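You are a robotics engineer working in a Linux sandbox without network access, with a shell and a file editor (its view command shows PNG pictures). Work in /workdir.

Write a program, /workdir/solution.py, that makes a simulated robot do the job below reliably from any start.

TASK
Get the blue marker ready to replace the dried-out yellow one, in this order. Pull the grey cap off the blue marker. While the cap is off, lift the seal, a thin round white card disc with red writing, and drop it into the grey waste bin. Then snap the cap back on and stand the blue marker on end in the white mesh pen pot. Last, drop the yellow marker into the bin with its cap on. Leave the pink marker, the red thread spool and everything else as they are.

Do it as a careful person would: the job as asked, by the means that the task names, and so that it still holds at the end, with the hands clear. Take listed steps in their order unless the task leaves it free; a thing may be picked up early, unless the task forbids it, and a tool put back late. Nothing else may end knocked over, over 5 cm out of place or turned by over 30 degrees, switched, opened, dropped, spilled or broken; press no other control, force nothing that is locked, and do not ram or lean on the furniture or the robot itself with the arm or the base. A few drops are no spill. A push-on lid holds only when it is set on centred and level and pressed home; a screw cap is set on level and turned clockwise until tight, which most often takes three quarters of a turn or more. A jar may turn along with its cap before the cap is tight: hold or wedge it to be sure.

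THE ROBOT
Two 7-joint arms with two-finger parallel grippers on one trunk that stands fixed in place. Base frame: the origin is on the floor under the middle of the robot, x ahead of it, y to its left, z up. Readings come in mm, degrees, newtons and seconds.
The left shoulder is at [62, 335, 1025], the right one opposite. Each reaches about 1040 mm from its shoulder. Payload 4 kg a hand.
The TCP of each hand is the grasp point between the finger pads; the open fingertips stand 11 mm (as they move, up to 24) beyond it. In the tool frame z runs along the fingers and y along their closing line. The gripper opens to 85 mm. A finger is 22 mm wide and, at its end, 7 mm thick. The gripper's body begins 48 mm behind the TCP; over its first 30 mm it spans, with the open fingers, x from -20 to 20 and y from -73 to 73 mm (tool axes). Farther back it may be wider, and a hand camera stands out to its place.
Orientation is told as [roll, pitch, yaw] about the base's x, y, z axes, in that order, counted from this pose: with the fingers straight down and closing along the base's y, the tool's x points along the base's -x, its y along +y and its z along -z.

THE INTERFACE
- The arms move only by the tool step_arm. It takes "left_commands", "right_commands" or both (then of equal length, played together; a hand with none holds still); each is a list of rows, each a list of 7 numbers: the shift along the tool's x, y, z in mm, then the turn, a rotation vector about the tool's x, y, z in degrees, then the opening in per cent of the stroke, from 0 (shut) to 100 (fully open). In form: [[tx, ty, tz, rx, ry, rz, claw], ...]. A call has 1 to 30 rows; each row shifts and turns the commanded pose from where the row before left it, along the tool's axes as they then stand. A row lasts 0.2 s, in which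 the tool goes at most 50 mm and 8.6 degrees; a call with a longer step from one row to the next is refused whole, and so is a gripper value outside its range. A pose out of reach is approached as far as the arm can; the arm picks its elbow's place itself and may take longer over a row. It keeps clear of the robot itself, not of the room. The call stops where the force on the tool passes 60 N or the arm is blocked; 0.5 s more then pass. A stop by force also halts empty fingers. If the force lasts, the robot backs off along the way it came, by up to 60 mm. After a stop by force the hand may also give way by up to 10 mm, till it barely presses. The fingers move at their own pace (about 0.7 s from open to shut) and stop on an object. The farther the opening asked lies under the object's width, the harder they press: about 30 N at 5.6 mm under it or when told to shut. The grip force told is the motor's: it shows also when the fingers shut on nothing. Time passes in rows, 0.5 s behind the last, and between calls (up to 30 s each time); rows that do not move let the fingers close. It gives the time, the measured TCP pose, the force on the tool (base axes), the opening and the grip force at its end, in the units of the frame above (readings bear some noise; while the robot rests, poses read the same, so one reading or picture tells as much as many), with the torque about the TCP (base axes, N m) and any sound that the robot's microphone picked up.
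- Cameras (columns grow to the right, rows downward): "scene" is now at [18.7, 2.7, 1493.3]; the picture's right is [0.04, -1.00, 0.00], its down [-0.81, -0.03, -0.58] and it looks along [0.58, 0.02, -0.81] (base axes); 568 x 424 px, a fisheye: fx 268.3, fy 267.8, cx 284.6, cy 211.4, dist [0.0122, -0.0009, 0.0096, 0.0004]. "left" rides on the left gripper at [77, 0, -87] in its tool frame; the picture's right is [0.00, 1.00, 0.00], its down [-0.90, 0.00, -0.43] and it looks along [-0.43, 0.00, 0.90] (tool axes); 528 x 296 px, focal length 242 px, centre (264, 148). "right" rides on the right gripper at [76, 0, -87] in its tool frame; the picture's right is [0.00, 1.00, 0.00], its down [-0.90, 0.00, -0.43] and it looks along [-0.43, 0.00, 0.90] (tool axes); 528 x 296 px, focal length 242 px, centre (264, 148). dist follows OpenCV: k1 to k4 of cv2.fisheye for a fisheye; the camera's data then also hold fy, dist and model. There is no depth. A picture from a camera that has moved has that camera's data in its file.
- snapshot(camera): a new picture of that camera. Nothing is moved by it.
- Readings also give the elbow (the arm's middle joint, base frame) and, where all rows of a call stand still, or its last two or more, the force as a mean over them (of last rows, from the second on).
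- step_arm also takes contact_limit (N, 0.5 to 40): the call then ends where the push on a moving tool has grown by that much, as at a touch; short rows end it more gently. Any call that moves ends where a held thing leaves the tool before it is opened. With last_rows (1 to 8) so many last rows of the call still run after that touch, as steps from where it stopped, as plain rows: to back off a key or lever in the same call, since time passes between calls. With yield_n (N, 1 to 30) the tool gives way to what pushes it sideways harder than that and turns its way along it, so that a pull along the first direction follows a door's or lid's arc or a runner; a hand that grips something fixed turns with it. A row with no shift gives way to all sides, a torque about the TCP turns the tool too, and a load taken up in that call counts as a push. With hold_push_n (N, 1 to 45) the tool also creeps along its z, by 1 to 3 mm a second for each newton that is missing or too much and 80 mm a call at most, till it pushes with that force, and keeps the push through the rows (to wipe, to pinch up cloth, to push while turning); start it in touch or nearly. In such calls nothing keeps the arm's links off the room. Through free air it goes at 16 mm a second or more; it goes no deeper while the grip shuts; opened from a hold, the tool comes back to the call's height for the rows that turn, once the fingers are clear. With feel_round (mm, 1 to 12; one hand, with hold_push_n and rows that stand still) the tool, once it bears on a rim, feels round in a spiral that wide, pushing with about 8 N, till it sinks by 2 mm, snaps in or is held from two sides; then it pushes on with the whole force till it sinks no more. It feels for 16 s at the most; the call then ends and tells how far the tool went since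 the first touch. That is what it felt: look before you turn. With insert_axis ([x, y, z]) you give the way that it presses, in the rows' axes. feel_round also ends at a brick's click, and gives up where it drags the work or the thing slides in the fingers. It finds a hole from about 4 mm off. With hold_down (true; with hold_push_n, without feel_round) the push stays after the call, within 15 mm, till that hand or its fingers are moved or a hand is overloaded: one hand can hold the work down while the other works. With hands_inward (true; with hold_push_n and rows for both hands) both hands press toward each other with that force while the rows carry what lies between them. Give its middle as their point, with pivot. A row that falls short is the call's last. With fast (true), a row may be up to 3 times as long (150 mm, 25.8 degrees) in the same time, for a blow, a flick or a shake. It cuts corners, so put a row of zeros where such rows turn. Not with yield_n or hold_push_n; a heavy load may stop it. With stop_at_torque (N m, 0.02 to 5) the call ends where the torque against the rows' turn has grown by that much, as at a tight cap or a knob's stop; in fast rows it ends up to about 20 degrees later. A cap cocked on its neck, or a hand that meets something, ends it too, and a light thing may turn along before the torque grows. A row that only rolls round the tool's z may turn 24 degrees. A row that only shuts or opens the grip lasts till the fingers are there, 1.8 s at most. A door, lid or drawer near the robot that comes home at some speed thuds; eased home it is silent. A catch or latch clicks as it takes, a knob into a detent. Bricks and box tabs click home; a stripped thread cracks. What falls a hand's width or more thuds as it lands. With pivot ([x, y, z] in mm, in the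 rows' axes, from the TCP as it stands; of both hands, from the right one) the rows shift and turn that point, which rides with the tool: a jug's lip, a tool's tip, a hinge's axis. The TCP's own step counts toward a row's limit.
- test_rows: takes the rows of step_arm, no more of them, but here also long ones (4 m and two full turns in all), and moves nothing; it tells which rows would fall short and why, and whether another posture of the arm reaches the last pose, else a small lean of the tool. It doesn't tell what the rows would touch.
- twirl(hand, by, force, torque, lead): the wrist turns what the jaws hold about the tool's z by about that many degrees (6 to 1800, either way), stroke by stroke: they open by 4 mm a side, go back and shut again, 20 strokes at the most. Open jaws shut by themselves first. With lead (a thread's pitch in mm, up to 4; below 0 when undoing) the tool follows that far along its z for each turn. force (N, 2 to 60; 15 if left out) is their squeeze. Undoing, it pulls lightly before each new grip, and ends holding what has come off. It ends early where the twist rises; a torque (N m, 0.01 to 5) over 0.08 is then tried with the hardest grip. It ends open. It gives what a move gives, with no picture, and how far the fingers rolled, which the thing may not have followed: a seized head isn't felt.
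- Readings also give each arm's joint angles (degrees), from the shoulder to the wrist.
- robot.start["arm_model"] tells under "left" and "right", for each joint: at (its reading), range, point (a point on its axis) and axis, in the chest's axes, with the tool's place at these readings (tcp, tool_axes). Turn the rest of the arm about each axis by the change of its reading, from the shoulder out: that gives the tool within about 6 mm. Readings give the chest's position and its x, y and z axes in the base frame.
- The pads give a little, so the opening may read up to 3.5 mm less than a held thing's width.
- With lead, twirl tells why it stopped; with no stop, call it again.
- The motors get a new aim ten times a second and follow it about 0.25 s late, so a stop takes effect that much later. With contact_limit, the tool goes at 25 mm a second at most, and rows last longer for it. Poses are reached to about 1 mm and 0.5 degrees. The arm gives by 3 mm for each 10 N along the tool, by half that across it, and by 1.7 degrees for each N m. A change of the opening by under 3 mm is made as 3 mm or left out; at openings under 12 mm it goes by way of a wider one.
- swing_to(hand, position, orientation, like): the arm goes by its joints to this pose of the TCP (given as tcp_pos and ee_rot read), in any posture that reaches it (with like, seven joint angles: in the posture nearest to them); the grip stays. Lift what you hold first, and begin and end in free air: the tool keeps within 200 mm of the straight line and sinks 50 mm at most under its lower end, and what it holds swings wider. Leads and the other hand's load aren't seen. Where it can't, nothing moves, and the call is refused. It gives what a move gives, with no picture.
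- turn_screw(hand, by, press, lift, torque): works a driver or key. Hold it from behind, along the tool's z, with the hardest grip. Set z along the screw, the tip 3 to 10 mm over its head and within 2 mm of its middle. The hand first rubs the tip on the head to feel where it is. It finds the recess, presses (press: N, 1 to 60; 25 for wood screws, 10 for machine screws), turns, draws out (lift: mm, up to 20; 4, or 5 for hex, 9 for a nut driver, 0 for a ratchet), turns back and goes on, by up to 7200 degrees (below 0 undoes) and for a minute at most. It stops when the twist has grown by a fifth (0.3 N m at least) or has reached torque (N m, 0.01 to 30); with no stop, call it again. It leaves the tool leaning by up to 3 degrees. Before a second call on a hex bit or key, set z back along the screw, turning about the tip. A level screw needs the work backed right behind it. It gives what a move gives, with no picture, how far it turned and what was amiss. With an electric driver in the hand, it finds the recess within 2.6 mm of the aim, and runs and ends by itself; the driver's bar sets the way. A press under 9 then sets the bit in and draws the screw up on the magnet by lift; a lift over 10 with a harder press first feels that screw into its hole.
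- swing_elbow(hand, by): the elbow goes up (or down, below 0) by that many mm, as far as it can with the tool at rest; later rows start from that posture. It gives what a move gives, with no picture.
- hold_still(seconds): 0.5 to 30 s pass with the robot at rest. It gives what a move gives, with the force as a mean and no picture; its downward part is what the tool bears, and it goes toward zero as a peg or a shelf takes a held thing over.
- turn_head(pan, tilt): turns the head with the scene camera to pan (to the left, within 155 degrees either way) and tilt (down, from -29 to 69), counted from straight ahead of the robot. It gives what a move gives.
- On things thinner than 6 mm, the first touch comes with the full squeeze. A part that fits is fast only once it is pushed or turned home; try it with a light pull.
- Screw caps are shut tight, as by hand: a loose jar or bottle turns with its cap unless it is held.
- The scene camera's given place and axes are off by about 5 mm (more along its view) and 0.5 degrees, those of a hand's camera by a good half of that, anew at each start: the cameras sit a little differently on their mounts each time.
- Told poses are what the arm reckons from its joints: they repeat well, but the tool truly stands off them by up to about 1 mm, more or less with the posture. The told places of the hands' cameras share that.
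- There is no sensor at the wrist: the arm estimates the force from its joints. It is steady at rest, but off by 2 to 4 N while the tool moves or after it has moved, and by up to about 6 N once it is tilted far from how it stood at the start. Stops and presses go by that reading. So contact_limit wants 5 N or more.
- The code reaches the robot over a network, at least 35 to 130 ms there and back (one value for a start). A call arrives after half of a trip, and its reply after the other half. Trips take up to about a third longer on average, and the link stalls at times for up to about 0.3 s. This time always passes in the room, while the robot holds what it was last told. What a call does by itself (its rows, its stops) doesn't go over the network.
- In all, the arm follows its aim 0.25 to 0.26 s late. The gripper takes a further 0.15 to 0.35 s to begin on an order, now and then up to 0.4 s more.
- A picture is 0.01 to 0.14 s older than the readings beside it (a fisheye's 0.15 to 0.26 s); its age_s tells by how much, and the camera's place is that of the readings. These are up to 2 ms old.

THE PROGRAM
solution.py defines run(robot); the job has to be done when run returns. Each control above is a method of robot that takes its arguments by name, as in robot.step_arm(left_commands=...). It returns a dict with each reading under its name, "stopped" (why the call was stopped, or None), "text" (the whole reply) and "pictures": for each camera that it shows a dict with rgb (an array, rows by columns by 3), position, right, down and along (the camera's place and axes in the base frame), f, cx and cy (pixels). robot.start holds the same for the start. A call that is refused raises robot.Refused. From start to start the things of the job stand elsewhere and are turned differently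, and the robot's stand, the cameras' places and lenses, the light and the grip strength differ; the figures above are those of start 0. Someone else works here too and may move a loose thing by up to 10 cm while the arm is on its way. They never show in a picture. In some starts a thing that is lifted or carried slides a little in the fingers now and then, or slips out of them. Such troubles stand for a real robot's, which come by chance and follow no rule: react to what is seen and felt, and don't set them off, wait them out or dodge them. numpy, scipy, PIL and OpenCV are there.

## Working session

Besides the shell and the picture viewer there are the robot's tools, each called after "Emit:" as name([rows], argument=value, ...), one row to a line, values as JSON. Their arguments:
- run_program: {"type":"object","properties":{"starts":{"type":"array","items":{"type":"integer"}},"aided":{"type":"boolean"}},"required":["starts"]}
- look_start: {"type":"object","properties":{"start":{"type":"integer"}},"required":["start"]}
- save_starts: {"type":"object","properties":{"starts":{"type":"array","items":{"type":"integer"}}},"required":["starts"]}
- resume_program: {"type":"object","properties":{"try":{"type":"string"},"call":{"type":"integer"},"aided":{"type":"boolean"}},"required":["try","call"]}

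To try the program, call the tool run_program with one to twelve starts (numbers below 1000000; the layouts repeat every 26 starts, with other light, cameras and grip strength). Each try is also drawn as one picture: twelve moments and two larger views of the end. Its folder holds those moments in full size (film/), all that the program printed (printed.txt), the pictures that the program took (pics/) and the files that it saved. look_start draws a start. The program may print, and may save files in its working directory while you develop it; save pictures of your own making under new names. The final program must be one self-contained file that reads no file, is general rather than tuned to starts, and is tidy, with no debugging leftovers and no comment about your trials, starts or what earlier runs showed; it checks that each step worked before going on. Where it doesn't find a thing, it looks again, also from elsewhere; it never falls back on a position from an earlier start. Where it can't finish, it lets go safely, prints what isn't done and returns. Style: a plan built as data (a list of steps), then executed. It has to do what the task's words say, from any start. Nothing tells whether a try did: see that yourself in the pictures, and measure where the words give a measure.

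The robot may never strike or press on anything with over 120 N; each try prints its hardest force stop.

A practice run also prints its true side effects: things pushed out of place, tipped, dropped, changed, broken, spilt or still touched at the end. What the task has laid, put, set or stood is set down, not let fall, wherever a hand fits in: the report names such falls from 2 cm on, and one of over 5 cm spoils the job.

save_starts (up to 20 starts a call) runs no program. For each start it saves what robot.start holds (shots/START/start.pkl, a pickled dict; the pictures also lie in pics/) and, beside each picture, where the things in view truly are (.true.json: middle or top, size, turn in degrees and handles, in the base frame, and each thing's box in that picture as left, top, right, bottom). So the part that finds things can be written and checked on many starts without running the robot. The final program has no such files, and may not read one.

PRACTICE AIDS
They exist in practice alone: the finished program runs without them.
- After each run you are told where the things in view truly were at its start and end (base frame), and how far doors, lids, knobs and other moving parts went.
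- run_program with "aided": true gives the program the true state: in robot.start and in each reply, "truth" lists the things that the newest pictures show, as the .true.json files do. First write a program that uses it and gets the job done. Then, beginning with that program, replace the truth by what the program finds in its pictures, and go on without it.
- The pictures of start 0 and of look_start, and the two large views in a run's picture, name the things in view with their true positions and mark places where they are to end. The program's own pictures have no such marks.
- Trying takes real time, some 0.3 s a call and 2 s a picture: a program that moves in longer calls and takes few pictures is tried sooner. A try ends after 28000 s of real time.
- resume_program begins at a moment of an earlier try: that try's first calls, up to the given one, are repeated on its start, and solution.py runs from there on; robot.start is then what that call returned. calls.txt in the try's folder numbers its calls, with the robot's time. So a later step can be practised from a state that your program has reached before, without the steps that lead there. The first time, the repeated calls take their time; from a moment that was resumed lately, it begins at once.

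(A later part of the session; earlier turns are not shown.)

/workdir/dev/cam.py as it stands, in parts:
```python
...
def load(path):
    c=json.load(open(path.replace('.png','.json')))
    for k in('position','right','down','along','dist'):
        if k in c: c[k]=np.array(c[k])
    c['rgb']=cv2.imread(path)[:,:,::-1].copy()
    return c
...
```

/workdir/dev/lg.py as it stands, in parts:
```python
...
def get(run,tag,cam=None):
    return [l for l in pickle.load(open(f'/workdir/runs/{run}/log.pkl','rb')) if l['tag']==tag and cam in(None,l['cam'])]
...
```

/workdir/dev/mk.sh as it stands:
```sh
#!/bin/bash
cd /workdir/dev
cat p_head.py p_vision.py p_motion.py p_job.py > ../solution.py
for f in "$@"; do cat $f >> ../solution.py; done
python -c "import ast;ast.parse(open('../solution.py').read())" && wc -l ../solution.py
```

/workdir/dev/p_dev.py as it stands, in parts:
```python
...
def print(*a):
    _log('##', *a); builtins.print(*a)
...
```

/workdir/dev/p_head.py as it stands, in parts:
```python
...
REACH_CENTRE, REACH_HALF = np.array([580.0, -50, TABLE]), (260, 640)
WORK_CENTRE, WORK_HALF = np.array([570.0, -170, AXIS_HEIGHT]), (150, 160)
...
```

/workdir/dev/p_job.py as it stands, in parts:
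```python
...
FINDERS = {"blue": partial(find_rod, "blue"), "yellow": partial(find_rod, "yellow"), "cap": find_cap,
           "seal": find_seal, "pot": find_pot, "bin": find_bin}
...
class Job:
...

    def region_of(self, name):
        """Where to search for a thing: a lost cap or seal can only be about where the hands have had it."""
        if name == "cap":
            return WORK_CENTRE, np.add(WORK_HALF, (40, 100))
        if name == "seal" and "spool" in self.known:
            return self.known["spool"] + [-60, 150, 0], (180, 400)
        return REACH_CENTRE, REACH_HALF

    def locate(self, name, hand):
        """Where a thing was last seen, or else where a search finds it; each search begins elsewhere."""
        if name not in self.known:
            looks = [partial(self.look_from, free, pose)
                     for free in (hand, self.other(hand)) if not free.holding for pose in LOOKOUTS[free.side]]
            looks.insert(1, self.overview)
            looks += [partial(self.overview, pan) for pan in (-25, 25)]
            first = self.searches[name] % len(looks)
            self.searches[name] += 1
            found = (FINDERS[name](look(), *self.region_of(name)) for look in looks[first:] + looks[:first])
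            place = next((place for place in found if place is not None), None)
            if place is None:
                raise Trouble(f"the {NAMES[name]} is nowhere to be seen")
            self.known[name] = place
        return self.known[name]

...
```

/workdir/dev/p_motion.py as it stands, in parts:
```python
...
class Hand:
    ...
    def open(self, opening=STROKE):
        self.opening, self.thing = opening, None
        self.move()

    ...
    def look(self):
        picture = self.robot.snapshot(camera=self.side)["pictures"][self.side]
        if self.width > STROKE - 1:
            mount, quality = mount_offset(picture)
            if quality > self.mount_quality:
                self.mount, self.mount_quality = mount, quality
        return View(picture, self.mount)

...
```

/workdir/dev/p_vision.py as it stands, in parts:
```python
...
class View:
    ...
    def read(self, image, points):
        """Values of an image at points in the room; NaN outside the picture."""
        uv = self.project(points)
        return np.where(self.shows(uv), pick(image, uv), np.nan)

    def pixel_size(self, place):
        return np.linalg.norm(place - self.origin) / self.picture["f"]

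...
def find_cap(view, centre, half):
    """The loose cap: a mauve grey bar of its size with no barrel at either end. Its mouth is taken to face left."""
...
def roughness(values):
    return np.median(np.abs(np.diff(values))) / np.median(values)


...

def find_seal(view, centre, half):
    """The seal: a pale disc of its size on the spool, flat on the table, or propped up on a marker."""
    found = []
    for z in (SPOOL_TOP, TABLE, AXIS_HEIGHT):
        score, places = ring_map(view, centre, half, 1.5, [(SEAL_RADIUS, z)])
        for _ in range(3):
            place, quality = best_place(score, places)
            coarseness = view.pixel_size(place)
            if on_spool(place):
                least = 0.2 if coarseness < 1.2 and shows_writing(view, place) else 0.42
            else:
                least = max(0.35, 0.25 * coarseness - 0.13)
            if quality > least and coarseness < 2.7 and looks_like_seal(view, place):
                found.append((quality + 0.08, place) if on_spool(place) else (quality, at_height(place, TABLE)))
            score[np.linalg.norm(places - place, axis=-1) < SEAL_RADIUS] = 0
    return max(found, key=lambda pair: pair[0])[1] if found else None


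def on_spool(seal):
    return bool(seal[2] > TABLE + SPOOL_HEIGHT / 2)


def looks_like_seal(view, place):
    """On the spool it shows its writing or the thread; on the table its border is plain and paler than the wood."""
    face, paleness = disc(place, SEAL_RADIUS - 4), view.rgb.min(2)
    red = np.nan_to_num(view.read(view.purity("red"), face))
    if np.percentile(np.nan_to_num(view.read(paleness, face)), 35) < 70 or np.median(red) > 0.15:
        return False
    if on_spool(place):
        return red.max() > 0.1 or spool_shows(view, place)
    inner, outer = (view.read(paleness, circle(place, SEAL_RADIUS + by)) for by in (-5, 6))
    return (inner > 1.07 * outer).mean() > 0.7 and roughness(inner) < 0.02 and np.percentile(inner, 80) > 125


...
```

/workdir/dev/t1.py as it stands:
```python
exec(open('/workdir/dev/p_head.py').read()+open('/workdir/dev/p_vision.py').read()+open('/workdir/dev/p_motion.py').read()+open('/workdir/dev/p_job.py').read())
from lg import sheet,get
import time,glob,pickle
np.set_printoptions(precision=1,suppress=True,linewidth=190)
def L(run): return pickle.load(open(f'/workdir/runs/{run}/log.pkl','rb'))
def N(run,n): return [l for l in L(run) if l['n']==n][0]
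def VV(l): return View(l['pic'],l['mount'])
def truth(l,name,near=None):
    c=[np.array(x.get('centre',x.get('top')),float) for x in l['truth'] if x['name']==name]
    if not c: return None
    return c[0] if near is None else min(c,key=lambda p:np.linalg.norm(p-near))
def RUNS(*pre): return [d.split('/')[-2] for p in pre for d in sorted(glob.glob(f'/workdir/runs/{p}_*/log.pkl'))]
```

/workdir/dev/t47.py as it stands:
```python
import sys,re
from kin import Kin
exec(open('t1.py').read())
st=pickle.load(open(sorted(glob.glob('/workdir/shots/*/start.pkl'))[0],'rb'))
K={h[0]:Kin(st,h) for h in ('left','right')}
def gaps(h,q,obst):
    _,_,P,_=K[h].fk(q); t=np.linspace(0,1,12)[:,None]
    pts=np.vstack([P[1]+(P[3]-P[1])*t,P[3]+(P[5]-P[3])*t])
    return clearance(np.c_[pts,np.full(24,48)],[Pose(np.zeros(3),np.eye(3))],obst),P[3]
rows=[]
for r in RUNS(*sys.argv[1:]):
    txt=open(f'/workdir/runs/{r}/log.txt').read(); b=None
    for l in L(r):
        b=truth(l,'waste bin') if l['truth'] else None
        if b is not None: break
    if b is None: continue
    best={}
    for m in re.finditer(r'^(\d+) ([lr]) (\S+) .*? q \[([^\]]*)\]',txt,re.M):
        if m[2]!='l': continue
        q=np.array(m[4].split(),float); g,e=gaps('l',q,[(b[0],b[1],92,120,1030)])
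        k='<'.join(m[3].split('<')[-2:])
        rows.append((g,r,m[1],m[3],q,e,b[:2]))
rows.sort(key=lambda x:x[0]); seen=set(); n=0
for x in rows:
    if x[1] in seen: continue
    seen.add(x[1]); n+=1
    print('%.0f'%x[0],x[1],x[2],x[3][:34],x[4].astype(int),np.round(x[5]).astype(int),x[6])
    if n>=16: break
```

```bash
cd /workdir/dev && cat > t50.py <<'E'
import pickle,numpy as np
np.set_printoptions(precision=1,suppress=True,linewidth=190)
R=pickle.load(open('/tmp/seal_c.pkl','rb'))
def fmt(x): return '%s %d %s z%d d%.0f Sz%.0f q%.2f px%.2f | %.2f %.2f %.2f r%.3f p%.0f'%x[:13]+' %s'%x[15]
H=[x for x in R if x[3]<800 and x[2]!='scene' and x[7]<2.7 and x[12]>125 and x[6]>max(0.3,0.25*x[7]-0.2) and x[11]<0.02]
F=[x for x in H if x[4]>60 or (x[4]>10 and x[5]<780)]
print(len(H),len(F))
for x in sorted(F,key=lambda x:-x[8])[:25]: print('F',fmt(x))
E
python t50.py
```

```text
723 24
F 024_start141 46 left z760 d366 Sz803 q0.41 px2.02 | 0.83 0.97 1.00 r0.018 p196 [742.3 301.1 760. ]
F 025_start147 72 right z768 d411 Sz803 q0.38 px2.22 | 0.83 0.92 0.94 r0.019 p186 [ 608.  -468.6  768. ]
F 018_start204 6 right z768 d421 Sz803 q0.46 px2.62 | 0.78 0.81 0.86 r0.013 p234 [ 813.9 -397.7  768. ]
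F 018_start204 7 right z768 d422 Sz803 q0.47 px2.62 | 0.78 0.78 0.89 r0.014 p238 [ 814.3 -398.4  768. ]
F 018_start206 87 left z768 d212 Sz760 q0.37 px1.23 | 0.78 0.86 0.89 r0.016 p167 [786.8 233.2 768. ]
F 025_start147 72 right z760 d415 Sz803 q0.37 px2.25 | 0.78 0.94 1.00 r0.012 p185 [ 609.5 -472.7  760. ]
F 018_start203 6 right z760 d489 Sz803 q0.36 px2.20 | 0.75 0.86 0.89 r0.009 p179 [ 554.2 -489.5  760. ]
F 026_start152 275 right z760 d870 Sz764 q0.37 px1.97 | 0.69 0.75 0.86 r0.007 p177 [ 796.3 -540.6  760. ]
F 013_start104 63 left z760 d549 Sz760 q0.42 px1.95 | 0.67 0.78 0.78 r0.018 p182 [ 674.6 -391.   760. ]
F 026_start151 313 right z768 d780 Sz764 q0.37 px2.14 | 0.67 0.75 0.78 r0.013 p169 [ 561.7 -479.8  768. ]
F 026_start151 322 right z768 d863 Sz764 q0.36 px1.92 | 0.67 0.75 0.86 r0.004 p171 [ 792.5 -536.3  768. ]
F 026_start152 275 right z768 d867 Sz764 q0.36 px1.93 | 0.67 0.75 0.86 r0.008 p177 [ 792.  -538.6  768. ]
F 026_start151 58 right z768 d477 Sz803 q0.35 px2.17 | 0.64 0.81 0.83 r0.012 p169 [ 560.6 -479.   768. ]
F 025_start151 7 right z760 d478 Sz803 q0.35 px2.18 | 0.61 0.81 0.81 r0.008 p168 [ 565.1 -480.6  760. ]
F 025_start151 7 right z768 d478 Sz803 q0.35 px2.15 | 0.61 0.78 0.78 r0.015 p169 [ 562.1 -479.5  768. ]
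F 026_start151 322 right z760 d866 Sz764 q0.35 px1.96 | 0.61 0.72 0.83 r0.005 p171 [ 796.8 -538.2  760. ]
F 025_start151 59 right z768 d477 Sz803 q0.34 px2.15 | 0.58 0.72 0.75 r0.015 p170 [ 561.9 -479.7  768. ]
F 026_start151 59 right z768 d478 Sz803 q0.35 px2.14 | 0.58 0.83 0.83 r0.016 p170 [ 561.7 -480.   768. ]
F 025_start151 59 right z760 d477 Sz803 q0.35 px2.18 | 0.56 0.75 0.75 r0.011 p169 [ 564.9 -480.9  760. ]
F 017_start125 7 right z768 d479 Sz803 q0.41 px2.17 | 0.50 0.78 0.83 r0.015 p167 [ 562.9 -480.9  768. ]
F 018_start202 148 right z760 d910 Sz764 q0.35 px1.86 | 0.47 0.50 0.67 r0.006 p186 [ 746.1 -490.8  760. ]
F 017_start125 6 right z768 d481 Sz803 q0.41 px2.18 | 0.42 0.81 0.83 r0.014 p168 [ 564.8 -483.6  768. ]
F 017_start125 7 right z760 d480 Sz803 q0.40 px2.21 | 0.42 0.72 0.81 r0.014 p167 [ 565.8 -482.2  760. ]
F 017_start125 6 right z760 d482 Sz803 q0.40 px2.21 | 0.39 0.72 0.83 r0.015 p168 [ 567.7 -485.1  760. ]
```

```bash
cd /workdir/dev && mkdir -p bak5 && cp p_*.py bak5/ && python - <<'E'
s=open('p_vision.py').read()
s=s.replace('''def find_seal(view, centre, half):
    """The seal: a pale disc of its size on the spool, flat on the table, or propped up on a marker."""
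''','''def find_seal(view, centre, half, fallen=False):
    """The seal: a pale disc of its size on the spool, flat on the table, or propped up on a marker.

    A coarse picture can't tell those apart, so it serves only for a seal that is known to have fallen.
    """
''')
s=s.replace('''                least = max(0.35, 0.25 * coarseness - 0.13)
            if quality > least and coarseness < 2.7 and looks_like_seal(view, place):
''','''                least = np.clip(0.25 * coarseness - 0.13, 0.35, 0.54)
            fine_enough = coarseness < (3.9 if fallen and not on_spool(place) else 2.7)
            if quality > least and fine_enough and looks_like_seal(view, place):
''')
s=s.replace('''    return (inner > 1.07 * outer).mean() > 0.7 and roughness(inner) < 0.02 and np.percentile(inner, 80) > 125
''','''    glaring = roughness(inner) < 0.008 and view.pixel_size(place) < 1.3
    paler = (inner > 1.07 * outer).mean() > (0.35 if glaring else 0.7)
    return paler and roughness(inner) < 0.02 and np.percentile(inner, 80) > 125
''')
open('p_vision.py','w').write(s)
s=open('p_job.py').read()
s=s.replace('''    def region_of(self, name):
        """Where to search for a thing: a lost cap or seal can only be about where the hands have had it."""
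        if name == "cap":
            return WORK_CENTRE, np.add(WORK_HALF, (40, 100))
        if name == "seal" and "spool" in self.known:
            return self.known["spool"] + [-60, 150, 0], (180, 400)
        return REACH_CENTRE, REACH_HALF
''','''    def search(self, name, view):
        """Search a picture for a thing. A lost cap or seal can only be about where the hands have had it."""
        if name == "cap":
            return find_cap(view, WORK_CENTRE, np.add(WORK_HALF, (40, 100)))
        if name == "seal" and "spool" in self.known:
            return find_seal(view, self.known["spool"] + [-60, 150, 0], (180, 400), fallen=True)
        return FINDERS[name](view, REACH_CENTRE, REACH_HALF)
''')
s=s.replace('''            found = (FINDERS[name](look(), *self.region_of(name)) for look in looks[first:] + looks[:first])
''','''            found = (self.search(name, look()) for look in looks[first:] + looks[:first])
''')
open('p_job.py','w').write(s)
E
grep -n region_of *.py; cat > t51.py <<'E'
exec(open('t1.py').read())
import warnings; warnings.simplefilter('ignore')
from multiprocessing import Pool
def one(r):
    out=[];S=None;S0=None
    for l in L(r):
        if not l.get('truth'): continue
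        s=truth(l,'round greeting topper'); S=s if s is not None else S
        if S0 is None: S0=S
        if S is None or S[2]>780 or not any(k in l['tag'] for k in ('locate','look_at_seal')): continue
        if l['cam']!='scene' and 'look_at_seal' not in l['tag'].split('<')[1]: continue
        p=find_seal(VV(l),S0+[-60,150,0],(180,400),True) if l['cam']=='scene' else find_seal(VV(l),S,130)
        out.append((r,l['n'],l['cam'],S,None if p is None else p-S))
    return out
with Pool(2) as p: R=sum(p.map(one,RUNS('013','017','018','022','027','034')),[])
print(len(R), sum(x[2]=='scene' for x in R))
for x in R:
    if x[4] is None or np.linalg.norm(x[4][:2])>(22 if x[2]=='scene' else 4): print(*x)
E
time python t51.py
```

```text
206 76
017_start104 228 scene [589. 299. 764.] None
017_start121 113 scene [546. 262. 764.] None
017_start122 54 scene [517.   0. 769.] None
017_start122 103 scene [517.   0. 769.] None
017_start122 165 scene [517.   0. 769.] None
017_start127 81 scene [138. 235.   0.] None
017_start127 95 scene [138. 235.   0.] None
017_start127 97 scene [138. 235.   0.] None
017_start127 115 scene [138. 235.   0.] None
017_start127 117 scene [138. 235.   0.] None
017_start127 120 scene [138. 235.   0.] None
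017_start127 131 scene [138. 235.   0.] None
017_start127 133 scene [138. 235.   0.] None
017_start127 136 scene [138. 235.   0.] None
017_start127 147 scene [138. 235.   0.] None
017_start127 149 scene [138. 235.   0.] None
017_start127 154 scene [138. 235.   0.] None
017_start128 82 scene [565.  61. 770.] None
018_start202 136 scene [548. 397. 764.] None
018_start202 153 scene [548. 397. 764.] None
018_start202 164 scene [548. 397. 764.] None
018_start202 169 scene [548. 397. 764.] None
018_start202 174 scene [548. 397. 764.] None
018_start202 180 scene [548. 397. 764.] None
018_start202 185 scene [548. 397. 764.] None
022_start133 251 scene [488. 381. 764.] None
027_start155 257 scene [615. 299. 764.] None
real	0m21.102s
user	0m35.294s
sys	0m2.825s
```

```bash
cd /workdir/dev && ./mk.sh p_dev.py && cat sm.sh
```

```text
1440 ../solution.py
#!/bin/bash
# summary of the runs with this prefix
cd /workdir/runs
for d in $(ls -d $1_* | sort -t t -k3 -n); do echo "== $d"; grep -h "^##\|REFUSED\|left the tool\|work_spot\|press_cap_on False\|out of reach" $d/log.txt | cut -c1-${2:-200} | head -${3:-8}; done
```

Emit:
run_program(starts=[162,163,164,165,166,167,168,169,170,171,172,173], aided=true)

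```text
start 162: the program ran to its end; ended at 151 s after 133 calls; force stops 0; side effects: none; picture: runs/035_start162/film.png
truly, at the start (base frame, mm): marker middle [650.0, -202.0, 768.0], turned -90.0 degrees; round greeting topper middle [650.0, -60.0, 803.0], turned -90.0 degrees; pen pot top [588.0, -550.0, 764.0], turned -170.0 degrees; marker middle [630.0, 38.0, 768.0], turned -90.0 degrees
truly, at the end (base frame, mm): marker middle [591.0, -550.0, 829.0], turned 88.0 degrees; round greeting topper middle [580.0, 308.0, 764.0], turned -110.0 degrees; bin top [602.0, 283.0, 764.0], turned 172.0 degrees; pen pot top [588.0, -550.0, 764.0], turned -170.0 degrees; marker middle [605.0, 282.0, 772.0], turned -23.0 degrees; marker cap middle [591.0, -550.0, 886.0], turned 88.0 degrees; waste bin middle [602.0, 283.0, 895.0], turned 172.0 degrees; pen pot middle [588.0, -550.0, 809.0], turned -170.0 degrees
truly, parts that move: gift box lip turns from 0 (shut) to 36 (open) degrees: -0 at the start, -0 to -0 on the way, -0 at the end; tapered flap turns from 90 (shut) to -2 (open) degrees: -2 at the start, -2 to -2 on the way, -2 at the end; gift box side turns from 0 (shut) to 10 (open) degrees: 0 at the start, 0 to 0 on the way, 0 at the end; square flap turns from 90 (shut) to 6 (open) degrees: 6 at the start, 6 to 6 on the way, 6 at the end; rhinestone pack end turns from -30 (shut) to 30 (open) degrees: 16.5 at the start, 16.5 to 16.5 on the way, 16.5 at the end; gift box lip turns from 0 (shut) to 36 (open) degrees: -0 at the start, -0 to -0 on the way, -0 at the end; gift box lip turns from 0 (shut) to 36 (open) degrees: -0 at the start, -0 to -0 on the way, -0 at the end; card blank front turns from 0 (shut) to 150 (open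) degrees: 30 at the start, 30 to 30 on the way, 30 at the end
The job is done.

start 163: the program ran to its end; ended at 148 s after 131 calls; force stops 0; side effects: none; picture: runs/035_start163/film.png
truly, at the start (base frame, mm): marker middle [650.0, -202.0, 768.0], turned -90.0 degrees; round greeting topper middle [650.0, -60.0, 803.0], turned -90.0 degrees; pen pot top [721.0, -440.0, 764.0], turned 158.0 degrees; marker middle [630.0, 38.0, 768.0], turned -90.0 degrees
truly, at the end (base frame, mm): marker middle [722.0, -442.0, 829.0], turned 101.0 degrees; round greeting topper middle [613.0, 352.0, 764.0], turned -104.0 degrees; bin top [620.0, 330.0, 764.0], turned 174.0 degrees; pen pot top [721.0, -440.0, 764.0], turned 158.0 degrees; marker middle [656.0, 327.0, 772.0], turned 116.0 degrees; waste bin middle [620.0, 330.0, 895.0], turned 174.0 degrees; marker cap middle [722.0, -442.0, 886.0], turned 101.0 degrees; pen pot middle [721.0, -440.0, 809.0], turned 158.0 degrees
truly, parts that move: gift box lip turns from 0 (shut) to 36 (open) degrees: -0 at the start, -0 to -0 on the way, -0 at the end; tapered flap turns from 90 (shut) to -2 (open) degrees: -2 at the start, -2 to -2 on the way, -2 at the end; gift box side turns from 0 (shut) to 10 (open) degrees: 0 at the start, 0 to 0 on the way, 0 at the end; square flap turns from 90 (shut) to 6 (open) degrees: 6 at the start, 6 to 6 on the way, 6 at the end; rhinestone pack end turns from -30 (shut) to 30 (open) degrees: 16.5 at the start, 16.5 to 16.5 on the way, 16.5 at the end; gift box lip turns from 0 (shut) to 36 (open) degrees: -0 at the start, -0 to -0 on the way, -0 at the end; gift box lip turns from 0 (shut) to 36 (open) degrees: -0 at the start, -0 to -0 on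 the way, -0 at the end
The job is done.

start 164: the program ran to its end; ended at 135 s after 127 calls; force stops 0; side effects: none; picture: runs/035_start164/film.png
truly, at the start (base frame, mm): marker middle [650.0, -102.0, 768.0], turned -90.0 degrees; round greeting topper middle [650.0, 40.0, 803.0], turned -90.0 degrees; pen pot top [638.0, -393.0, 764.0], turned -16.0 degrees; marker middle [630.0, 138.0, 768.0], turned -90.0 degrees
truly, at the end (base frame, mm): marker middle [638.0, -395.0, 829.0], turned 104.0 degrees; round greeting topper middle [631.0, 389.0, 764.0], turned -103.0 degrees; bin top [617.0, 363.0, 764.0], turned -7.0 degrees; pen pot top [638.0, -393.0, 764.0], turned -16.0 degrees; marker middle [672.0, 365.0, 772.0], turned 179.0 degrees; marker cap middle [638.0, -395.0, 886.0], turned 104.0 degrees; waste bin middle [617.0, 363.0, 895.0], turned -7.0 degrees; pen pot middle [638.0, -393.0, 809.0], turned -16.0 degrees
truly, parts that move: gift box lip turns from 0 (shut) to 36 (open) degrees: -0 at the start, -0 to -0 on the way, -0 at the end; tapered flap turns from 90 (shut) to -2 (open) degrees: -2 at the start, -2 to -2 on the way, -2 at the end; gift box side turns from 0 (shut) to 10 (open) degrees: 0 at the start, 0 to 0 on the way, 0 at the end; square flap turns from 90 (shut) to 6 (open) degrees: 6 at the start, 6 to 6 on the way, 6 at the end; rhinestone pack end turns from -30 (shut) to 30 (open) degrees: 16.5 at the start, 16.5 to 16.5 on the way, 16.5 at the end; gift box lip turns from 0 (shut) to 36 (open) degrees: -0 at the start, -0 to -0 on the way, -0 at the end; gift box lip turns from 0 (shut) to 36 (open) degrees: -0 at the start, -0 to -0 on the way, -0 at the end; card blank front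 turns from 0 (shut) to 150 (open) degrees: 30 at the start, 30 to 30 on the way, 30 at the end
The job is done.

start 165: the program ran to its end; ended at 199 s after 147 calls; force stops 0; side effects: none; picture: runs/035_start165/film.png
truly, at the start (base frame, mm): marker middle [600.0, -202.0, 768.0], turned -90.0 degrees; round greeting topper middle [600.0, -60.0, 803.0], turned -90.0 degrees; pen pot top [618.0, -430.0, 764.0], turned -127.0 degrees; marker middle [580.0, 38.0, 768.0], turned -90.0 degrees
truly, at the end (base frame, mm): marker middle [617.0, -431.0, 829.0], turned 101.0 degrees; round greeting topper middle [481.0, 371.0, 764.0], turned -78.0 degrees; bin top [526.0, 358.0, 764.0], turned 11.0 degrees; pen pot top [618.0, -430.0, 764.0], turned -127.0 degrees; marker middle [571.0, 355.0, 772.0], turned -1.0 degrees; marker cap middle [617.0, -431.0, 886.0], turned 100.0 degrees; waste bin middle [526.0, 358.0, 895.0], turned 11.0 degrees; pen pot middle [618.0, -430.0, 809.0], turned -127.0 degrees
truly, parts that move: gift box lip turns from 0 (shut) to 36 (open) degrees: -0 at the start, -0 to -0 on the way, -0 at the end; tapered flap turns from 90 (shut) to -2 (open) degrees: -2 at the start, -2 to -2 on the way, -2 at the end; square flap turns from 90 (shut) to 6 (open) degrees: 6 at the start, 6 to 6 on the way, 6 at the end; gift box side turns from 0 (shut) to 10 (open) degrees: 0 at the start, 0 to 0 on the way, 0 at the end; rhinestone pack end turns from -30 (shut) to 30 (open) degrees: 16.5 at the start, 16.5 to 16.5 on the way, 16.5 at the end; gift box lip turns from 0 (shut) to 36 (open) degrees: -0 at the start, -0 to -0 on the way, -0 at the end; card blank front turns from 0 (shut) to 150 (open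) degrees: 30 at the start, 30 to 30 on the way, 30 at the end; gift box lip turns from 0 (shut) to 36 (open) degrees: -0 at the start, -0 to -0 on the way, -0 at the end
The job is done.

start 166: the program ran to its end; ended at 157 s after 127 calls; force stops 0; side effects: none; picture: runs/035_start166/film.png
truly, at the start (base frame, mm): marker middle [600.0, -202.0, 768.0], turned -90.0 degrees; round greeting topper middle [600.0, -60.0, 803.0], turned -90.0 degrees; pen pot top [506.0, -520.0, 764.0], turned 114.0 degrees; marker middle [580.0, 38.0, 768.0], turned -90.0 degrees; waste bin middle [552.0, 284.0, 895.0], turned 90.0 degrees
truly, at the end (base frame, mm): marker middle [507.0, -523.0, 829.0], turned 87.0 degrees; round greeting topper middle [563.0, 310.0, 764.0], turned -109.0 degrees; bin top [552.0, 284.0, 764.0], turned 90.0 degrees; pen pot top [506.0, -520.0, 764.0], turned 114.0 degrees; marker middle [559.0, 283.0, 772.0], turned -130.0 degrees; marker cap middle [507.0, -523.0, 886.0], turned 87.0 degrees; waste bin middle [552.0, 284.0, 895.0], turned 90.0 degrees; pen pot middle [506.0, -520.0, 809.0], turned 114.0 degrees
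truly, parts that move: gift box lip turns from 0 (shut) to 36 (open) degrees: -0 at the start, -0 to -0 on the way, -0 at the end; tapered flap turns from 90 (shut) to -2 (open) degrees: -2 at the start, -2 to -2 on the way, -2 at the end; gift box side turns from 0 (shut) to 10 (open) degrees: 0 at the start, 0 to 0 on the way, 0 at the end; square flap turns from 90 (shut) to 6 (open) degrees: 6 at the start, 6 to 6 on the way, 6 at the end; rhinestone pack end turns from -30 (shut) to 30 (open) degrees: 16.5 at the start, 16.5 to 16.5 on the way, 16.5 at the end; gift box lip turns from 0 (shut) to 36 (open) degrees: -0 at the start, -0 to -0 on the way, -0 at the end; gift box lip turns from 0 (shut) to 36 (open) degrees: -0 at the start, -0 to -0 on the way, -0 at the end; card blank front turns from 0 (shut) to 150 (open) degrees: 30 at the start, 30 to 30 on the way, 30 at the end
The job is done.

start 167: the program ran to its end; ended at 190 s after 149 calls; force stops 0; side effects: none; picture: runs/035_start167/film.png
truly, at the start (base frame, mm): marker middle [550.0, -152.0, 768.0], turned -90.0 degrees; round greeting topper middle [550.0, -10.0, 803.0], turned -90.0 degrees; pen pot top [622.0, -380.0, 764.0], turned 112.0 degrees; marker middle [530.0, 88.0, 768.0], turned -90.0 degrees; waste bin middle [467.0, 322.0, 895.0], turned 173.0 degrees
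truly, at the end (base frame, mm): marker middle [622.0, -379.0, 829.0], turned 106.0 degrees; round greeting topper middle [467.0, 347.0, 764.0], turned -104.0 degrees; bin top [467.0, 322.0, 764.0], turned 173.0 degrees; pen pot top [622.0, -380.0, 764.0], turned 112.0 degrees; marker middle [465.0, 323.0, 772.0], turned 176.0 degrees; marker cap middle [622.0, -379.0, 886.0], turned 106.0 degrees; waste bin middle [467.0, 322.0, 895.0], turned 173.0 degrees; pen pot middle [622.0, -380.0, 809.0], turned 112.0 degrees
truly, parts that move: gift box lip turns from 0 (shut) to 36 (open) degrees: -0 at the start, -0 to -0 on the way, -0 at the end; tapered flap turns from 90 (shut) to -2 (open) degrees: -2 at the start, -2 to -2 on the way, -2 at the end; square flap turns from 90 (shut) to 6 (open) degrees: 6 at the start, 6 to 6 on the way, 6 at the end; gift box side turns from 0 (shut) to 10 (open) degrees: 0 at the start, 0 to 0 on the way, 0 at the end; gift box lip turns from 0 (shut) to 36 (open) degrees: -0 at the start, -0 to -0 on the way, -0 at the end; rhinestone pack end turns from -30 (shut) to 30 (open) degrees: 16.5 at the start, 16.5 to 16.5 on the way, 16.5 at the end; gift box lip turns from 0 (shut) to 36 (open) degrees: -0 at the start, -0 to -0 on the way, -0 at the end; card blank front turns from 0 (shut) to 150 (open) degrees: 30 at the start, 30 to 30 on the way, 30 at the end
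The job is done.

start 168: the program ran to its end; ended at 141 s after 131 calls; force stops 0; side effects: none; picture: runs/035_start168/film.png
truly, at the start (base frame, mm): marker middle [600.0, -102.0, 768.0], turned -90.0 degrees; round greeting topper middle [600.0, 40.0, 803.0], turned -90.0 degrees; pen pot top [588.0, -411.0, 764.0], turned -15.0 degrees; marker middle [580.0, 138.0, 768.0], turned -90.0 degrees; waste bin middle [529.0, 345.0, 895.0], turned -95.0 degrees
truly, at the end (base frame, mm): marker middle [590.0, -412.0, 829.0], turned 101.0 degrees; round greeting topper middle [532.0, 373.0, 764.0], turned -99.0 degrees; bin top [529.0, 345.0, 764.0], turned -95.0 degrees; pen pot top [588.0, -411.0, 764.0], turned -15.0 degrees; marker middle [478.0, 353.0, 772.0], turned -73.0 degrees; marker cap middle [590.0, -412.0, 886.0], turned 102.0 degrees; waste bin middle [529.0, 345.0, 895.0], turned -95.0 degrees; pen pot middle [588.0, -411.0, 809.0], turned -15.0 degrees; marker cap middle [475.0, 296.0, 772.0], turned -91.0 degrees
truly, parts that move: gift box lip turns from 0 (shut) to 36 (open) degrees: -0 at the start, -0 to -0 on the way, -0 at the end; tapered flap turns from 90 (shut) to -2 (open) degrees: -2 at the start, -2 to -2 on the way, -2 at the end; gift box side turns from 0 (shut) to 10 (open) degrees: 0 at the start, 0 to 0 on the way, 0 at the end; square flap turns from 90 (shut) to 6 (open) degrees: 6 at the start, 6 to 6 on the way, 6 at the end; rhinestone pack end turns from -30 (shut) to 30 (open) degrees: 16.5 at the start, 16.5 to 16.5 on the way, 16.5 at the end; gift box lip turns from 0 (shut) to 36 (open) degrees: -0 at the start, -0 to -0 on the way, -0 at the end; gift box lip turns from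 0 (shut) to 36 (open) degrees: -0 at the start, -0 to -0 on the way, -0 at the end; card blank front turns from 0 (shut) to 150 (open) degrees: 30 at the start, 30 to 30 on the way, 30 at the end
The job is done.

start 169: the program ran to its end; ended at 143 s after 126 calls; force stops 0; side effects: none; picture: runs/035_start169/film.png
truly, at the start (base frame, mm): marker middle [600.0, -152.0, 768.0], turned -90.0 degrees; round greeting topper middle [600.0, -10.0, 803.0], turned -90.0 degrees; pen pot top [502.0, -540.0, 764.0], turned -93.0 degrees; marker middle [580.0, 88.0, 768.0], turned -90.0 degrees
truly, at the end (base frame, mm): marker middle [503.0, -536.0, 829.0], turned 85.0 degrees; round greeting topper middle [522.0, 400.0, 764.0], turned -93.0 degrees; bin top [538.0, 381.0, 764.0], turned -32.0 degrees; pen pot top [502.0, -540.0, 764.0], turned -93.0 degrees; marker middle [559.0, 384.0, 772.0], turned 92.0 degrees; marker cap middle [503.0, -536.0, 886.0], turned 85.0 degrees; waste bin middle [538.0, 381.0, 895.0], turned -32.0 degrees; pen pot middle [502.0, -540.0, 809.0], turned -93.0 degrees
truly, parts that move: gift box lip turns from 0 (shut) to 36 (open) degrees: -0 at the start, -0 to -0 on the way, -0 at the end; tapered flap turns from 90 (shut) to -2 (open) degrees: -2 at the start, -2 to -2 on the way, -2 at the end; gift box side turns from 0 (shut) to 10 (open) degrees: 0 at the start, 0 to 0 on the way, 0 at the end; square flap turns from 90 (shut) to 6 (open) degrees: 6 at the start, 6 to 6 on the way, 6 at the end; rhinestone pack end turns from -30 (shut) to 30 (open) degrees: 16.5 at the start, 16.5 to 16.5 on the way, 16.5 at the end; gift box lip turns from 0 (shut) to 36 (open) degrees: -0 at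 the start, -0 to -0 on the way, -0 at the end; card blank front turns from 0 (shut) to 150 (open) degrees: 30 at the start, 30 to 30 on the way, 30 at the end
The job is done.

start 170: the program ran to its end; ended at 143 s after 125 calls; force stops 0; side effects: none; picture: runs/035_start170/film.png
truly, at the start (base frame, mm): marker middle [600.0, -152.0, 768.0], turned -90.0 degrees; round greeting topper middle [600.0, -10.0, 803.0], turned -90.0 degrees; pen pot top [494.0, -533.0, 764.0], turned 152.0 degrees; marker middle [580.0, 88.0, 768.0], turned -90.0 degrees
truly, at the end (base frame, mm): marker middle [494.0, -536.0, 829.0], turned 85.0 degrees; round greeting topper middle [523.0, 363.0, 764.0], turned -100.0 degrees; bin top [539.0, 346.0, 764.0], turned 17.0 degrees; pen pot top [494.0, -533.0, 764.0], turned 152.0 degrees; marker middle [559.0, 344.0, 772.0], turned 0.0 degrees; marker cap middle [494.0, -536.0, 886.0], turned 85.0 degrees; waste bin middle [539.0, 346.0, 895.0], turned 17.0 degrees; pen pot middle [494.0, -533.0, 809.0], turned 152.0 degrees
truly, parts that move: gift box lip turns from 0 (shut) to 36 (open) degrees: -0 at the start, -0 to -0 on the way, -0 at the end; tapered flap turns from 90 (shut) to -2 (open) degrees: -2 at the start, -2 to -2 on the way, -2 at the end; gift box side turns from 0 (shut) to 10 (open) degrees: 0 at the start, 0 to 0 on the way, 0 at the end; square flap turns from 90 (shut) to 6 (open) degrees: 6 at the start, 6 to 6 on the way, 6 at the end; rhinestone pack end turns from -30 (shut) to 30 (open) degrees: 16.5 at the start, 16.5 to 16.5 on the way, 16.5 at the end; gift box lip turns from 0 (shut) to 36 (open) degrees: -0 at the start, -0 to -0 on the way, -0 at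 the end; card blank front turns from 0 (shut) to 150 (open) degrees: 30 at the start, 30 to 30 on the way, 30 at the end
The job is done.

start 171: the program ran to its end; ended at 148 s after 125 calls; force stops 0; side effects: none; picture: runs/035_start171/film.png
truly, at the start (base frame, mm): marker middle [600.0, -202.0, 768.0], turned -90.0 degrees; round greeting topper middle [600.0, -60.0, 803.0], turned -90.0 degrees; pen pot top [514.0, -447.0, 764.0], turned 5.0 degrees; marker middle [580.0, 38.0, 768.0], turned -90.0 degrees
truly, at the end (base frame, mm): marker middle [517.0, -448.0, 829.0], turned 96.0 degrees; round greeting topper middle [537.0, 382.0, 764.0], turned -106.0 degrees; bin top [538.0, 357.0, 764.0], turned -20.0 degrees; pen pot top [514.0, -447.0, 764.0], turned 5.0 degrees; marker middle [558.0, 355.0, 772.0], turned 4.0 degrees; marker cap middle [517.0, -448.0, 886.0], turned 96.0 degrees; waste bin middle [538.0, 357.0, 895.0], turned -20.0 degrees; pen pot middle [514.0, -447.0, 809.0], turned 5.0 degrees
truly, parts that move: gift box lip turns from 0 (shut) to 36 (open) degrees: -0 at the start, -0 to -0 on the way, -0 at the end; tapered flap turns from 90 (shut) to -2 (open) degrees: -2 at the start, -2 to -2 on the way, -2 at the end; gift box side turns from 0 (shut) to 10 (open) degrees: 0 at the start, 0 to 0 on the way, 0 at the end; square flap turns from 90 (shut) to 6 (open) degrees: 6 at the start, 6 to 6 on the way, 6 at the end; rhinestone pack end turns from -30 (shut) to 30 (open) degrees: 16.5 at the start, 16.5 to 16.5 on the way, 16.5 at the end; gift box lip turns from 0 (shut) to 36 (open) degrees: -0 at the start, -0 to -0 on the way, -0 at the end; gift box lip turns from 0 (shut)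 to 36 (open) degrees: -0 at the start, -0 to -0 on the way, -0 at the end; card blank front turns from 0 (shut) to 150 (open) degrees: 30 at the start, 30 to 30 on the way, 30 at the end
The job is done.

start 172: the program ran to its end; ended at 153 s after 127 calls; force stops 0; side effects: none; picture: runs/035_start172/film.png
truly, at the start (base frame, mm): marker middle [600.0, -202.0, 768.0], turned -90.0 degrees; round greeting topper middle [600.0, -60.0, 803.0], turned -90.0 degrees; pen pot top [670.0, -436.0, 764.0], turned 163.0 degrees; marker middle [580.0, 38.0, 768.0], turned -90.0 degrees; waste bin middle [560.0, 250.0, 895.0], turned -90.0 degrees
truly, at the end (base frame, mm): marker middle [671.0, -437.0, 829.0], turned 100.0 degrees; round greeting topper middle [555.0, 264.0, 764.0], turned -101.0 degrees; bin top [560.0, 250.0, 764.0], turned -90.0 degrees; pen pot top [670.0, -436.0, 764.0], turned 163.0 degrees; marker middle [590.0, 242.0, 772.0], turned -8.0 degrees; marker cap middle [671.0, -437.0, 886.0], turned 101.0 degrees; waste bin middle [560.0, 250.0, 895.0], turned -90.0 degrees; pen pot middle [670.0, -436.0, 809.0], turned 163.0 degrees
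truly, parts that move: gift box lip turns from 0 (shut) to 36 (open) degrees: -0 at the start, -0 to -0 on the way, -0 at the end; tapered flap turns from 90 (shut) to -2 (open) degrees: -2 at the start, -2 to -2 on the way, -2 at the end; gift box side turns from 0 (shut) to 10 (open) degrees: 0 at the start, 0 to 0 on the way, 0 at the end; square flap turns from 90 (shut) to 6 (open) degrees: 6 at the start, 6 to 6 on the way, 6 at the end; rhinestone pack end turns from -30 (shut) to 30 (open) degrees: 16.5 at the start, 16.5 to 16.5 on the way, 16.5 at the end; gift box lip turns from 0 (shut) to 36 (open) degrees: -0 at the start, -0 to -0 on the way, -0 at the end; gift box lip turns from 0 (shut) to 36 (open) degrees: -0 at the start, -0 to -0 on the way, -0 at the end
The job is done.

start 173: the program ran to its end; ended at 153 s after 131 calls; force stops 0; side effects: none; picture: runs/035_start173/film.png
truly, at the start (base frame, mm): marker middle [650.0, -202.0, 768.0], turned -90.0 degrees; round greeting topper middle [650.0, -60.0, 803.0], turned -90.0 degrees; pen pot top [592.0, -458.0, 764.0], turned -112.0 degrees; marker middle [630.0, 38.0, 768.0], turned -90.0 degrees; waste bin middle [581.0, 261.0, 895.0], turned 95.0 degrees
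truly, at the end (base frame, mm): marker middle [593.0, -451.0, 829.0], turned 97.0 degrees; round greeting topper middle [592.0, 286.0, 764.0], turned -112.0 degrees; bin top [581.0, 261.0, 764.0], turned 95.0 degrees; pen pot top [592.0, -458.0, 764.0], turned -112.0 degrees; marker middle [587.0, 258.0, 772.0], turned -105.0 degrees; marker cap middle [593.0, -451.0, 886.0], turned 97.0 degrees; waste bin middle [581.0, 261.0, 895.0], turned 95.0 degrees; pen pot middle [592.0, -458.0, 809.0], turned -112.0 degrees
truly, parts that move: gift box lip turns from 0 (shut) to 36 (open) degrees: -0 at the start, -0 to -0 on the way, -0 at the end; tapered flap turns from 90 (shut) to -2 (open) degrees: -2 at the start, -2 to -2 on the way, -2 at the end; gift box side turns from 0 (shut) to 10 (open) degrees: 0 at the start, 0 to 0 on the way, 0 at the end; square flap turns from 90 (shut) to 6 (open) degrees: 6 at the start, 6 to 6 on the way, 6 at the end; rhinestone pack end turns from -30 (shut) to 30 (open) degrees: 16.5 at the start, 16.5 to 16.5 on the way, 16.5 at the end; gift box lip turns from 0 (shut) to 36 (open) degrees: -0 at the start, -0 to -0 on the way, -0 at the end; gift box lip turns from 0 (shut) to 36 (open) degrees: -0 at the start, -0 to -0 on the way, -0 at the end; card blank front turns from 0 (shut) to 150 (open) degrees: 30 at the start, 30 to 30 on the way, 30 at the end
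The job is done.
```

```bash
cd /workdir/dev && ./sm.sh 035 170; python t47.py 035 2>&1 | head -8; cat ../runs/035_start165/log.txt | cut -c1-150 | sed -n 40,85p
```

```text
== 035_start162
## The job is done.
== 035_start163
## The job is done.
== 035_start164
## The job is done.
== 035_start165
13 snap scene overview<work_spot<make_room
   = work_spot Rod(shoulder=array([ 525.4, -217.5,  768. ]), heading=-90.0) 
## The job is done.
== 035_start166
## The job is done.
== 035_start167
15 snap scene overview<work_spot<make_room
   = work_spot Rod(shoulder=array([ 510.6, -201.7,  768. ]), heading=-90.0) 
## The job is done.
== 035_start168
## The job is done.
== 035_start169
## The job is done.
== 035_start170
## The job is done.
== 035_start171
## The job is done.
== 035_start172
## The job is done.
== 035_start173
## The job is done.
56 035_start172 20 take<uncap [ 29  62  -4  63 -40  43  87] [ 387  155 1223] [560. 250.]
56 035_start173 68 take<recap [ 28  69  -3  47 -36  52  81] [ 409  150 1176] [581. 261.]
61 035_start168 68 take<recap [ 19  58  -7  76 -43  41  99] [ 399  219 1248] [529. 345.]
73 035_start164 18 take<uncap [ 19  63  -3  62 -41  50  95] [ 416  213 1216] [617. 363.]
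75 035_start162 18 take<uncap [ 28  69  -3  48 -36  52  82] [ 409  150 1176] [602. 283.]
78 035_start166 20 take<uncap [ 28  63  -6  62 -38  43  86] [ 393  159 1216] [552. 284.]
87 035_start167 108 let_go<recap [ 22  45 -10  92 -45  33  97] [ 337  224 1323] [467. 322.]
98 035_start170 18 take<uncap [ 24  60  -6  70 -41  42  93] [ 395  187 1236] [539. 346.]
   = watch  [ 526.1 -177.5  768. ] -90.4
38 l take<uncap 64.8 [ 526.2 -147.8  820.4] F [-0.4, -0.3, -1.5] w 85.2 q [ 28  51  -8  82 -43  35  92]
39 snap left watch<take<uncap
   = watch  [ 526.  -177.9  768. ] -90.2
40 l take<uncap 66.7 [ 525.9 -148.4  803.5] F [-0.2, 0.3, -1.1] w 38.0 q [ 28  53  -9  83 -44  33  93]
41 l take<uncap 68.2 [ 525.9 -148.3  785.3] F [-0.1, 1.1, 0.8] w 38.0 q [ 27  55 -10  83 -44  31  95]
42 l shut<take<uncap 69.5 [ 526.1 -148.5  786.8] F [-0.6, 0.5, 2.6] w 15.6 q [ 27  55 -11  83 -44  31  95]
44 r travel<take<pull_cap 72.4 [ 525.9 -240.8  820.2] F [1.5, 2.0, -1.1] w 85.2 q [-13  44  -4 100 -42  51 132]
45 snap right watch<take<pull_cap
   = watch  [ 526.2 -178.   768. ] -90.3
46 r take<pull_cap<uncap 73.7 [ 526.1 -240.2  803.6] F [0.4, 1.7, -1.9] w 38.0 q [-13  46  -4 101 -43  50 133]
47 r take<pull_cap<uncap 75.1 [ 525.7 -240.1  785.6] F [1.8, 1.6, -1.7] w 38.0 q [-13  48  -4 101 -44  48 135]
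48 r shut<take<pull_cap 76.5 [ 526.4 -240.4  786.4] F [2.9, 1.4, 0.7] w 15.2 q [-14  48  -4 101 -44  48 135]
49 snap right watch<cap_gap<pull_cap
   = watch  [ 526.3 -178.   768. ] -90.1
   = cap_gap [24.3 -0.1  0.2] 
50 r pull_cap<uncap 78.7 [ 525.1 -258.6  786.2] F [1.1, 3.7, 0.9] w 15.2 q [-16  48  -4 100 -43  49 136] heard: pop
51 r pull_cap<uncap 80.1 [ 525.6 -289.1  786. ] F [0.6, 4.0, 3.2] w 15.2 q [-19  49  -3  99 -41  52 138]
52 snap right watch<pull_cap<uncap marker[527, -177, 768]/-175.0/90 marker cap[526, -283, 768]/-89.0/90
   = watch  [ 526.8 -178.8  768. ] -90.0
53 l open<let_go<uncap 81.5 [ 525.8 -147.8  785.5] F [-0.8, 1.9, 0.2] w 37.6 q [ 27  55 -11  83 -44  30  95]
54 l let_go<uncap 82.9 [ 525.7 -107.6  842.7] F [-0.8, 0.4, -0.7] w 37.6 q [ 24  47  -9  87 -44  36  95]
55 l open<let_go<uncap 84.5 [ 525.8 -107.6  842.7] F [-0.5, 0.3, -0.8] w 85.2 q [ 24  47  -8  87 -44  36  95]
   = is_binned False [598.5 -61.2 803. ]
58 l travel<sight<look_at_seal 87.4 [588.6 -65.2 890.5] F [-2.3, 0.4, -1.1] w 85.2 q [69 52 42 72 -6 50 29]
59 snap left sight<look_at_seal<free_seal marker cap[526, -284, 768]/-87.0/90
   = sight  [600.4 -60.6 803. ]
61 l pinch_seal<bin_seal 93.4 [541.4 -39.3 816. ] F [-3.2, 2.0, -0.6] w 34.0 q [ 45  62  -9 124 149  81 -86]
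62 snap left pinch_seal<bin_seal
63 l pinch_seal<bin_seal 96.8 [576.1 -80.6 815.9] F [-2.0, 2.0, -0.3] w 34.0 q [ 46  62  -9 114 148  73 -81]
64 l shut<pinch_seal<bin_seal 98.2 [575.9 -80.5 815.9] F [-2.0, 1.9, -0.3] w 0.4 q [ 46  62  -9 114 148  73 -81]
65 l pinch_seal<bin_seal 100.7 [ 516.3 -105.8  920.4] F [-1.9, 1.4, -1.9] w 0.4 q [ 50  52 -30  77  76  80 -33]
68 l travel<carry_seal<bin_seal 105.7 [ 526.5  356.8 1129.3] F [-1.3, 1.3, -0.9] w 0.4 q [ -5  -6 -15 117  45  32  28]
70 l travel<sight<hover_over_bin 108.6 [ 525.9  357.9 1129.2] F [-1.6, 0.0, 0.0] w 0.4 q [-6 14 -4 76  1 80 90]
71 snap left sight<hover_over_bin<drop_into_bin round gree[529, 386, 1104]/-85.0/79
   = sight  [ 527.9  354.1 1030. ]
72 l drop_into_bin<bin_seal 110.0 [ 528.1  354.  1050.6] F [-0.5, 0.4, -0.7] w 0.4 q [-6 15 -4 89  2 66 89]
73 l open<drop_into_bin<bin_seal 111.8 [ 528.4  354.4 1049.6] F [-1.6, 1.1, 0.1] w 85.2 q [-6 15 -4 89  2 66 89] heard: thud
74 l drop_into_bin<bin_seal 112.8 [ 527.9  354.6 1129.4] F [0.3, 1.3, -0.1] w 85.2 q [-6 14 -4 76  1 80 89]
76 l travel<sight<hover_over_bin 114.5 [ 528.1  353.7 1130.2] F [-0.8, 0.7, 0.0] w 85.2 q [-6 14 -4 76  1 80 90]
77 snap left sight<hover_over_bin<is_binned round gree[481, 371, 764]/-78.0/0
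   = sight  [ 527.2  356.2 1030. ]
   = is_binned True 
79 l travel<go_home<recap 117.5 [ 480.8  299.8 1219.9] F [-1.0, 0.6, 0.4] w 85.2 q [ -6  18 -18  53   6 109 152]
80 l swing_home<go_home<recap 118.9 [ 480.5  299.7 1220.1] F [-1.9, 0.7, -0.8] w 85.2 q [  3  17  -2  54   1 109 155]
82 snap scene overview<make_room<recap
```

```bash
cd /workdir/dev && ./mk.sh && awk 'length>120{print FILENAME": "FNR}' ../solution.py; python - <<'E'
import ast,re,collections
src=open('/workdir/solution.py').read(); t=ast.parse(src)
defs=set()
for n in ast.walk(t):
    if isinstance(n,(ast.FunctionDef,ast.ClassDef)): defs.add(n.name)
for n in t.body:
    if isinstance(n,ast.Assign):
        for x in ast.walk(n.targets[0]):
            if isinstance(x,ast.Name): defs.add(x.id)
    if isinstance(n,(ast.Import,ast.ImportFrom)):
        for a in n.names: defs.add(a.asname or a.name)
print([d for d in defs if len(re.findall(r'\b'+d+r'\b',src))<2])
print(re.findall(r'open\(["\']|pickle|truth|start\d|debug',src))
E
python -m pyflakes ../solution.py 2>&1 | head; md5sum ../solution.py; mkdir -p bak6; cp p_*.py ../solution.py bak6/
```

```text
1364 ../solution.py
[]
[]
python3.13: No module named pyflakes
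3d67718181e8e8d92bbe553ffa76be34  ../solution.py
```

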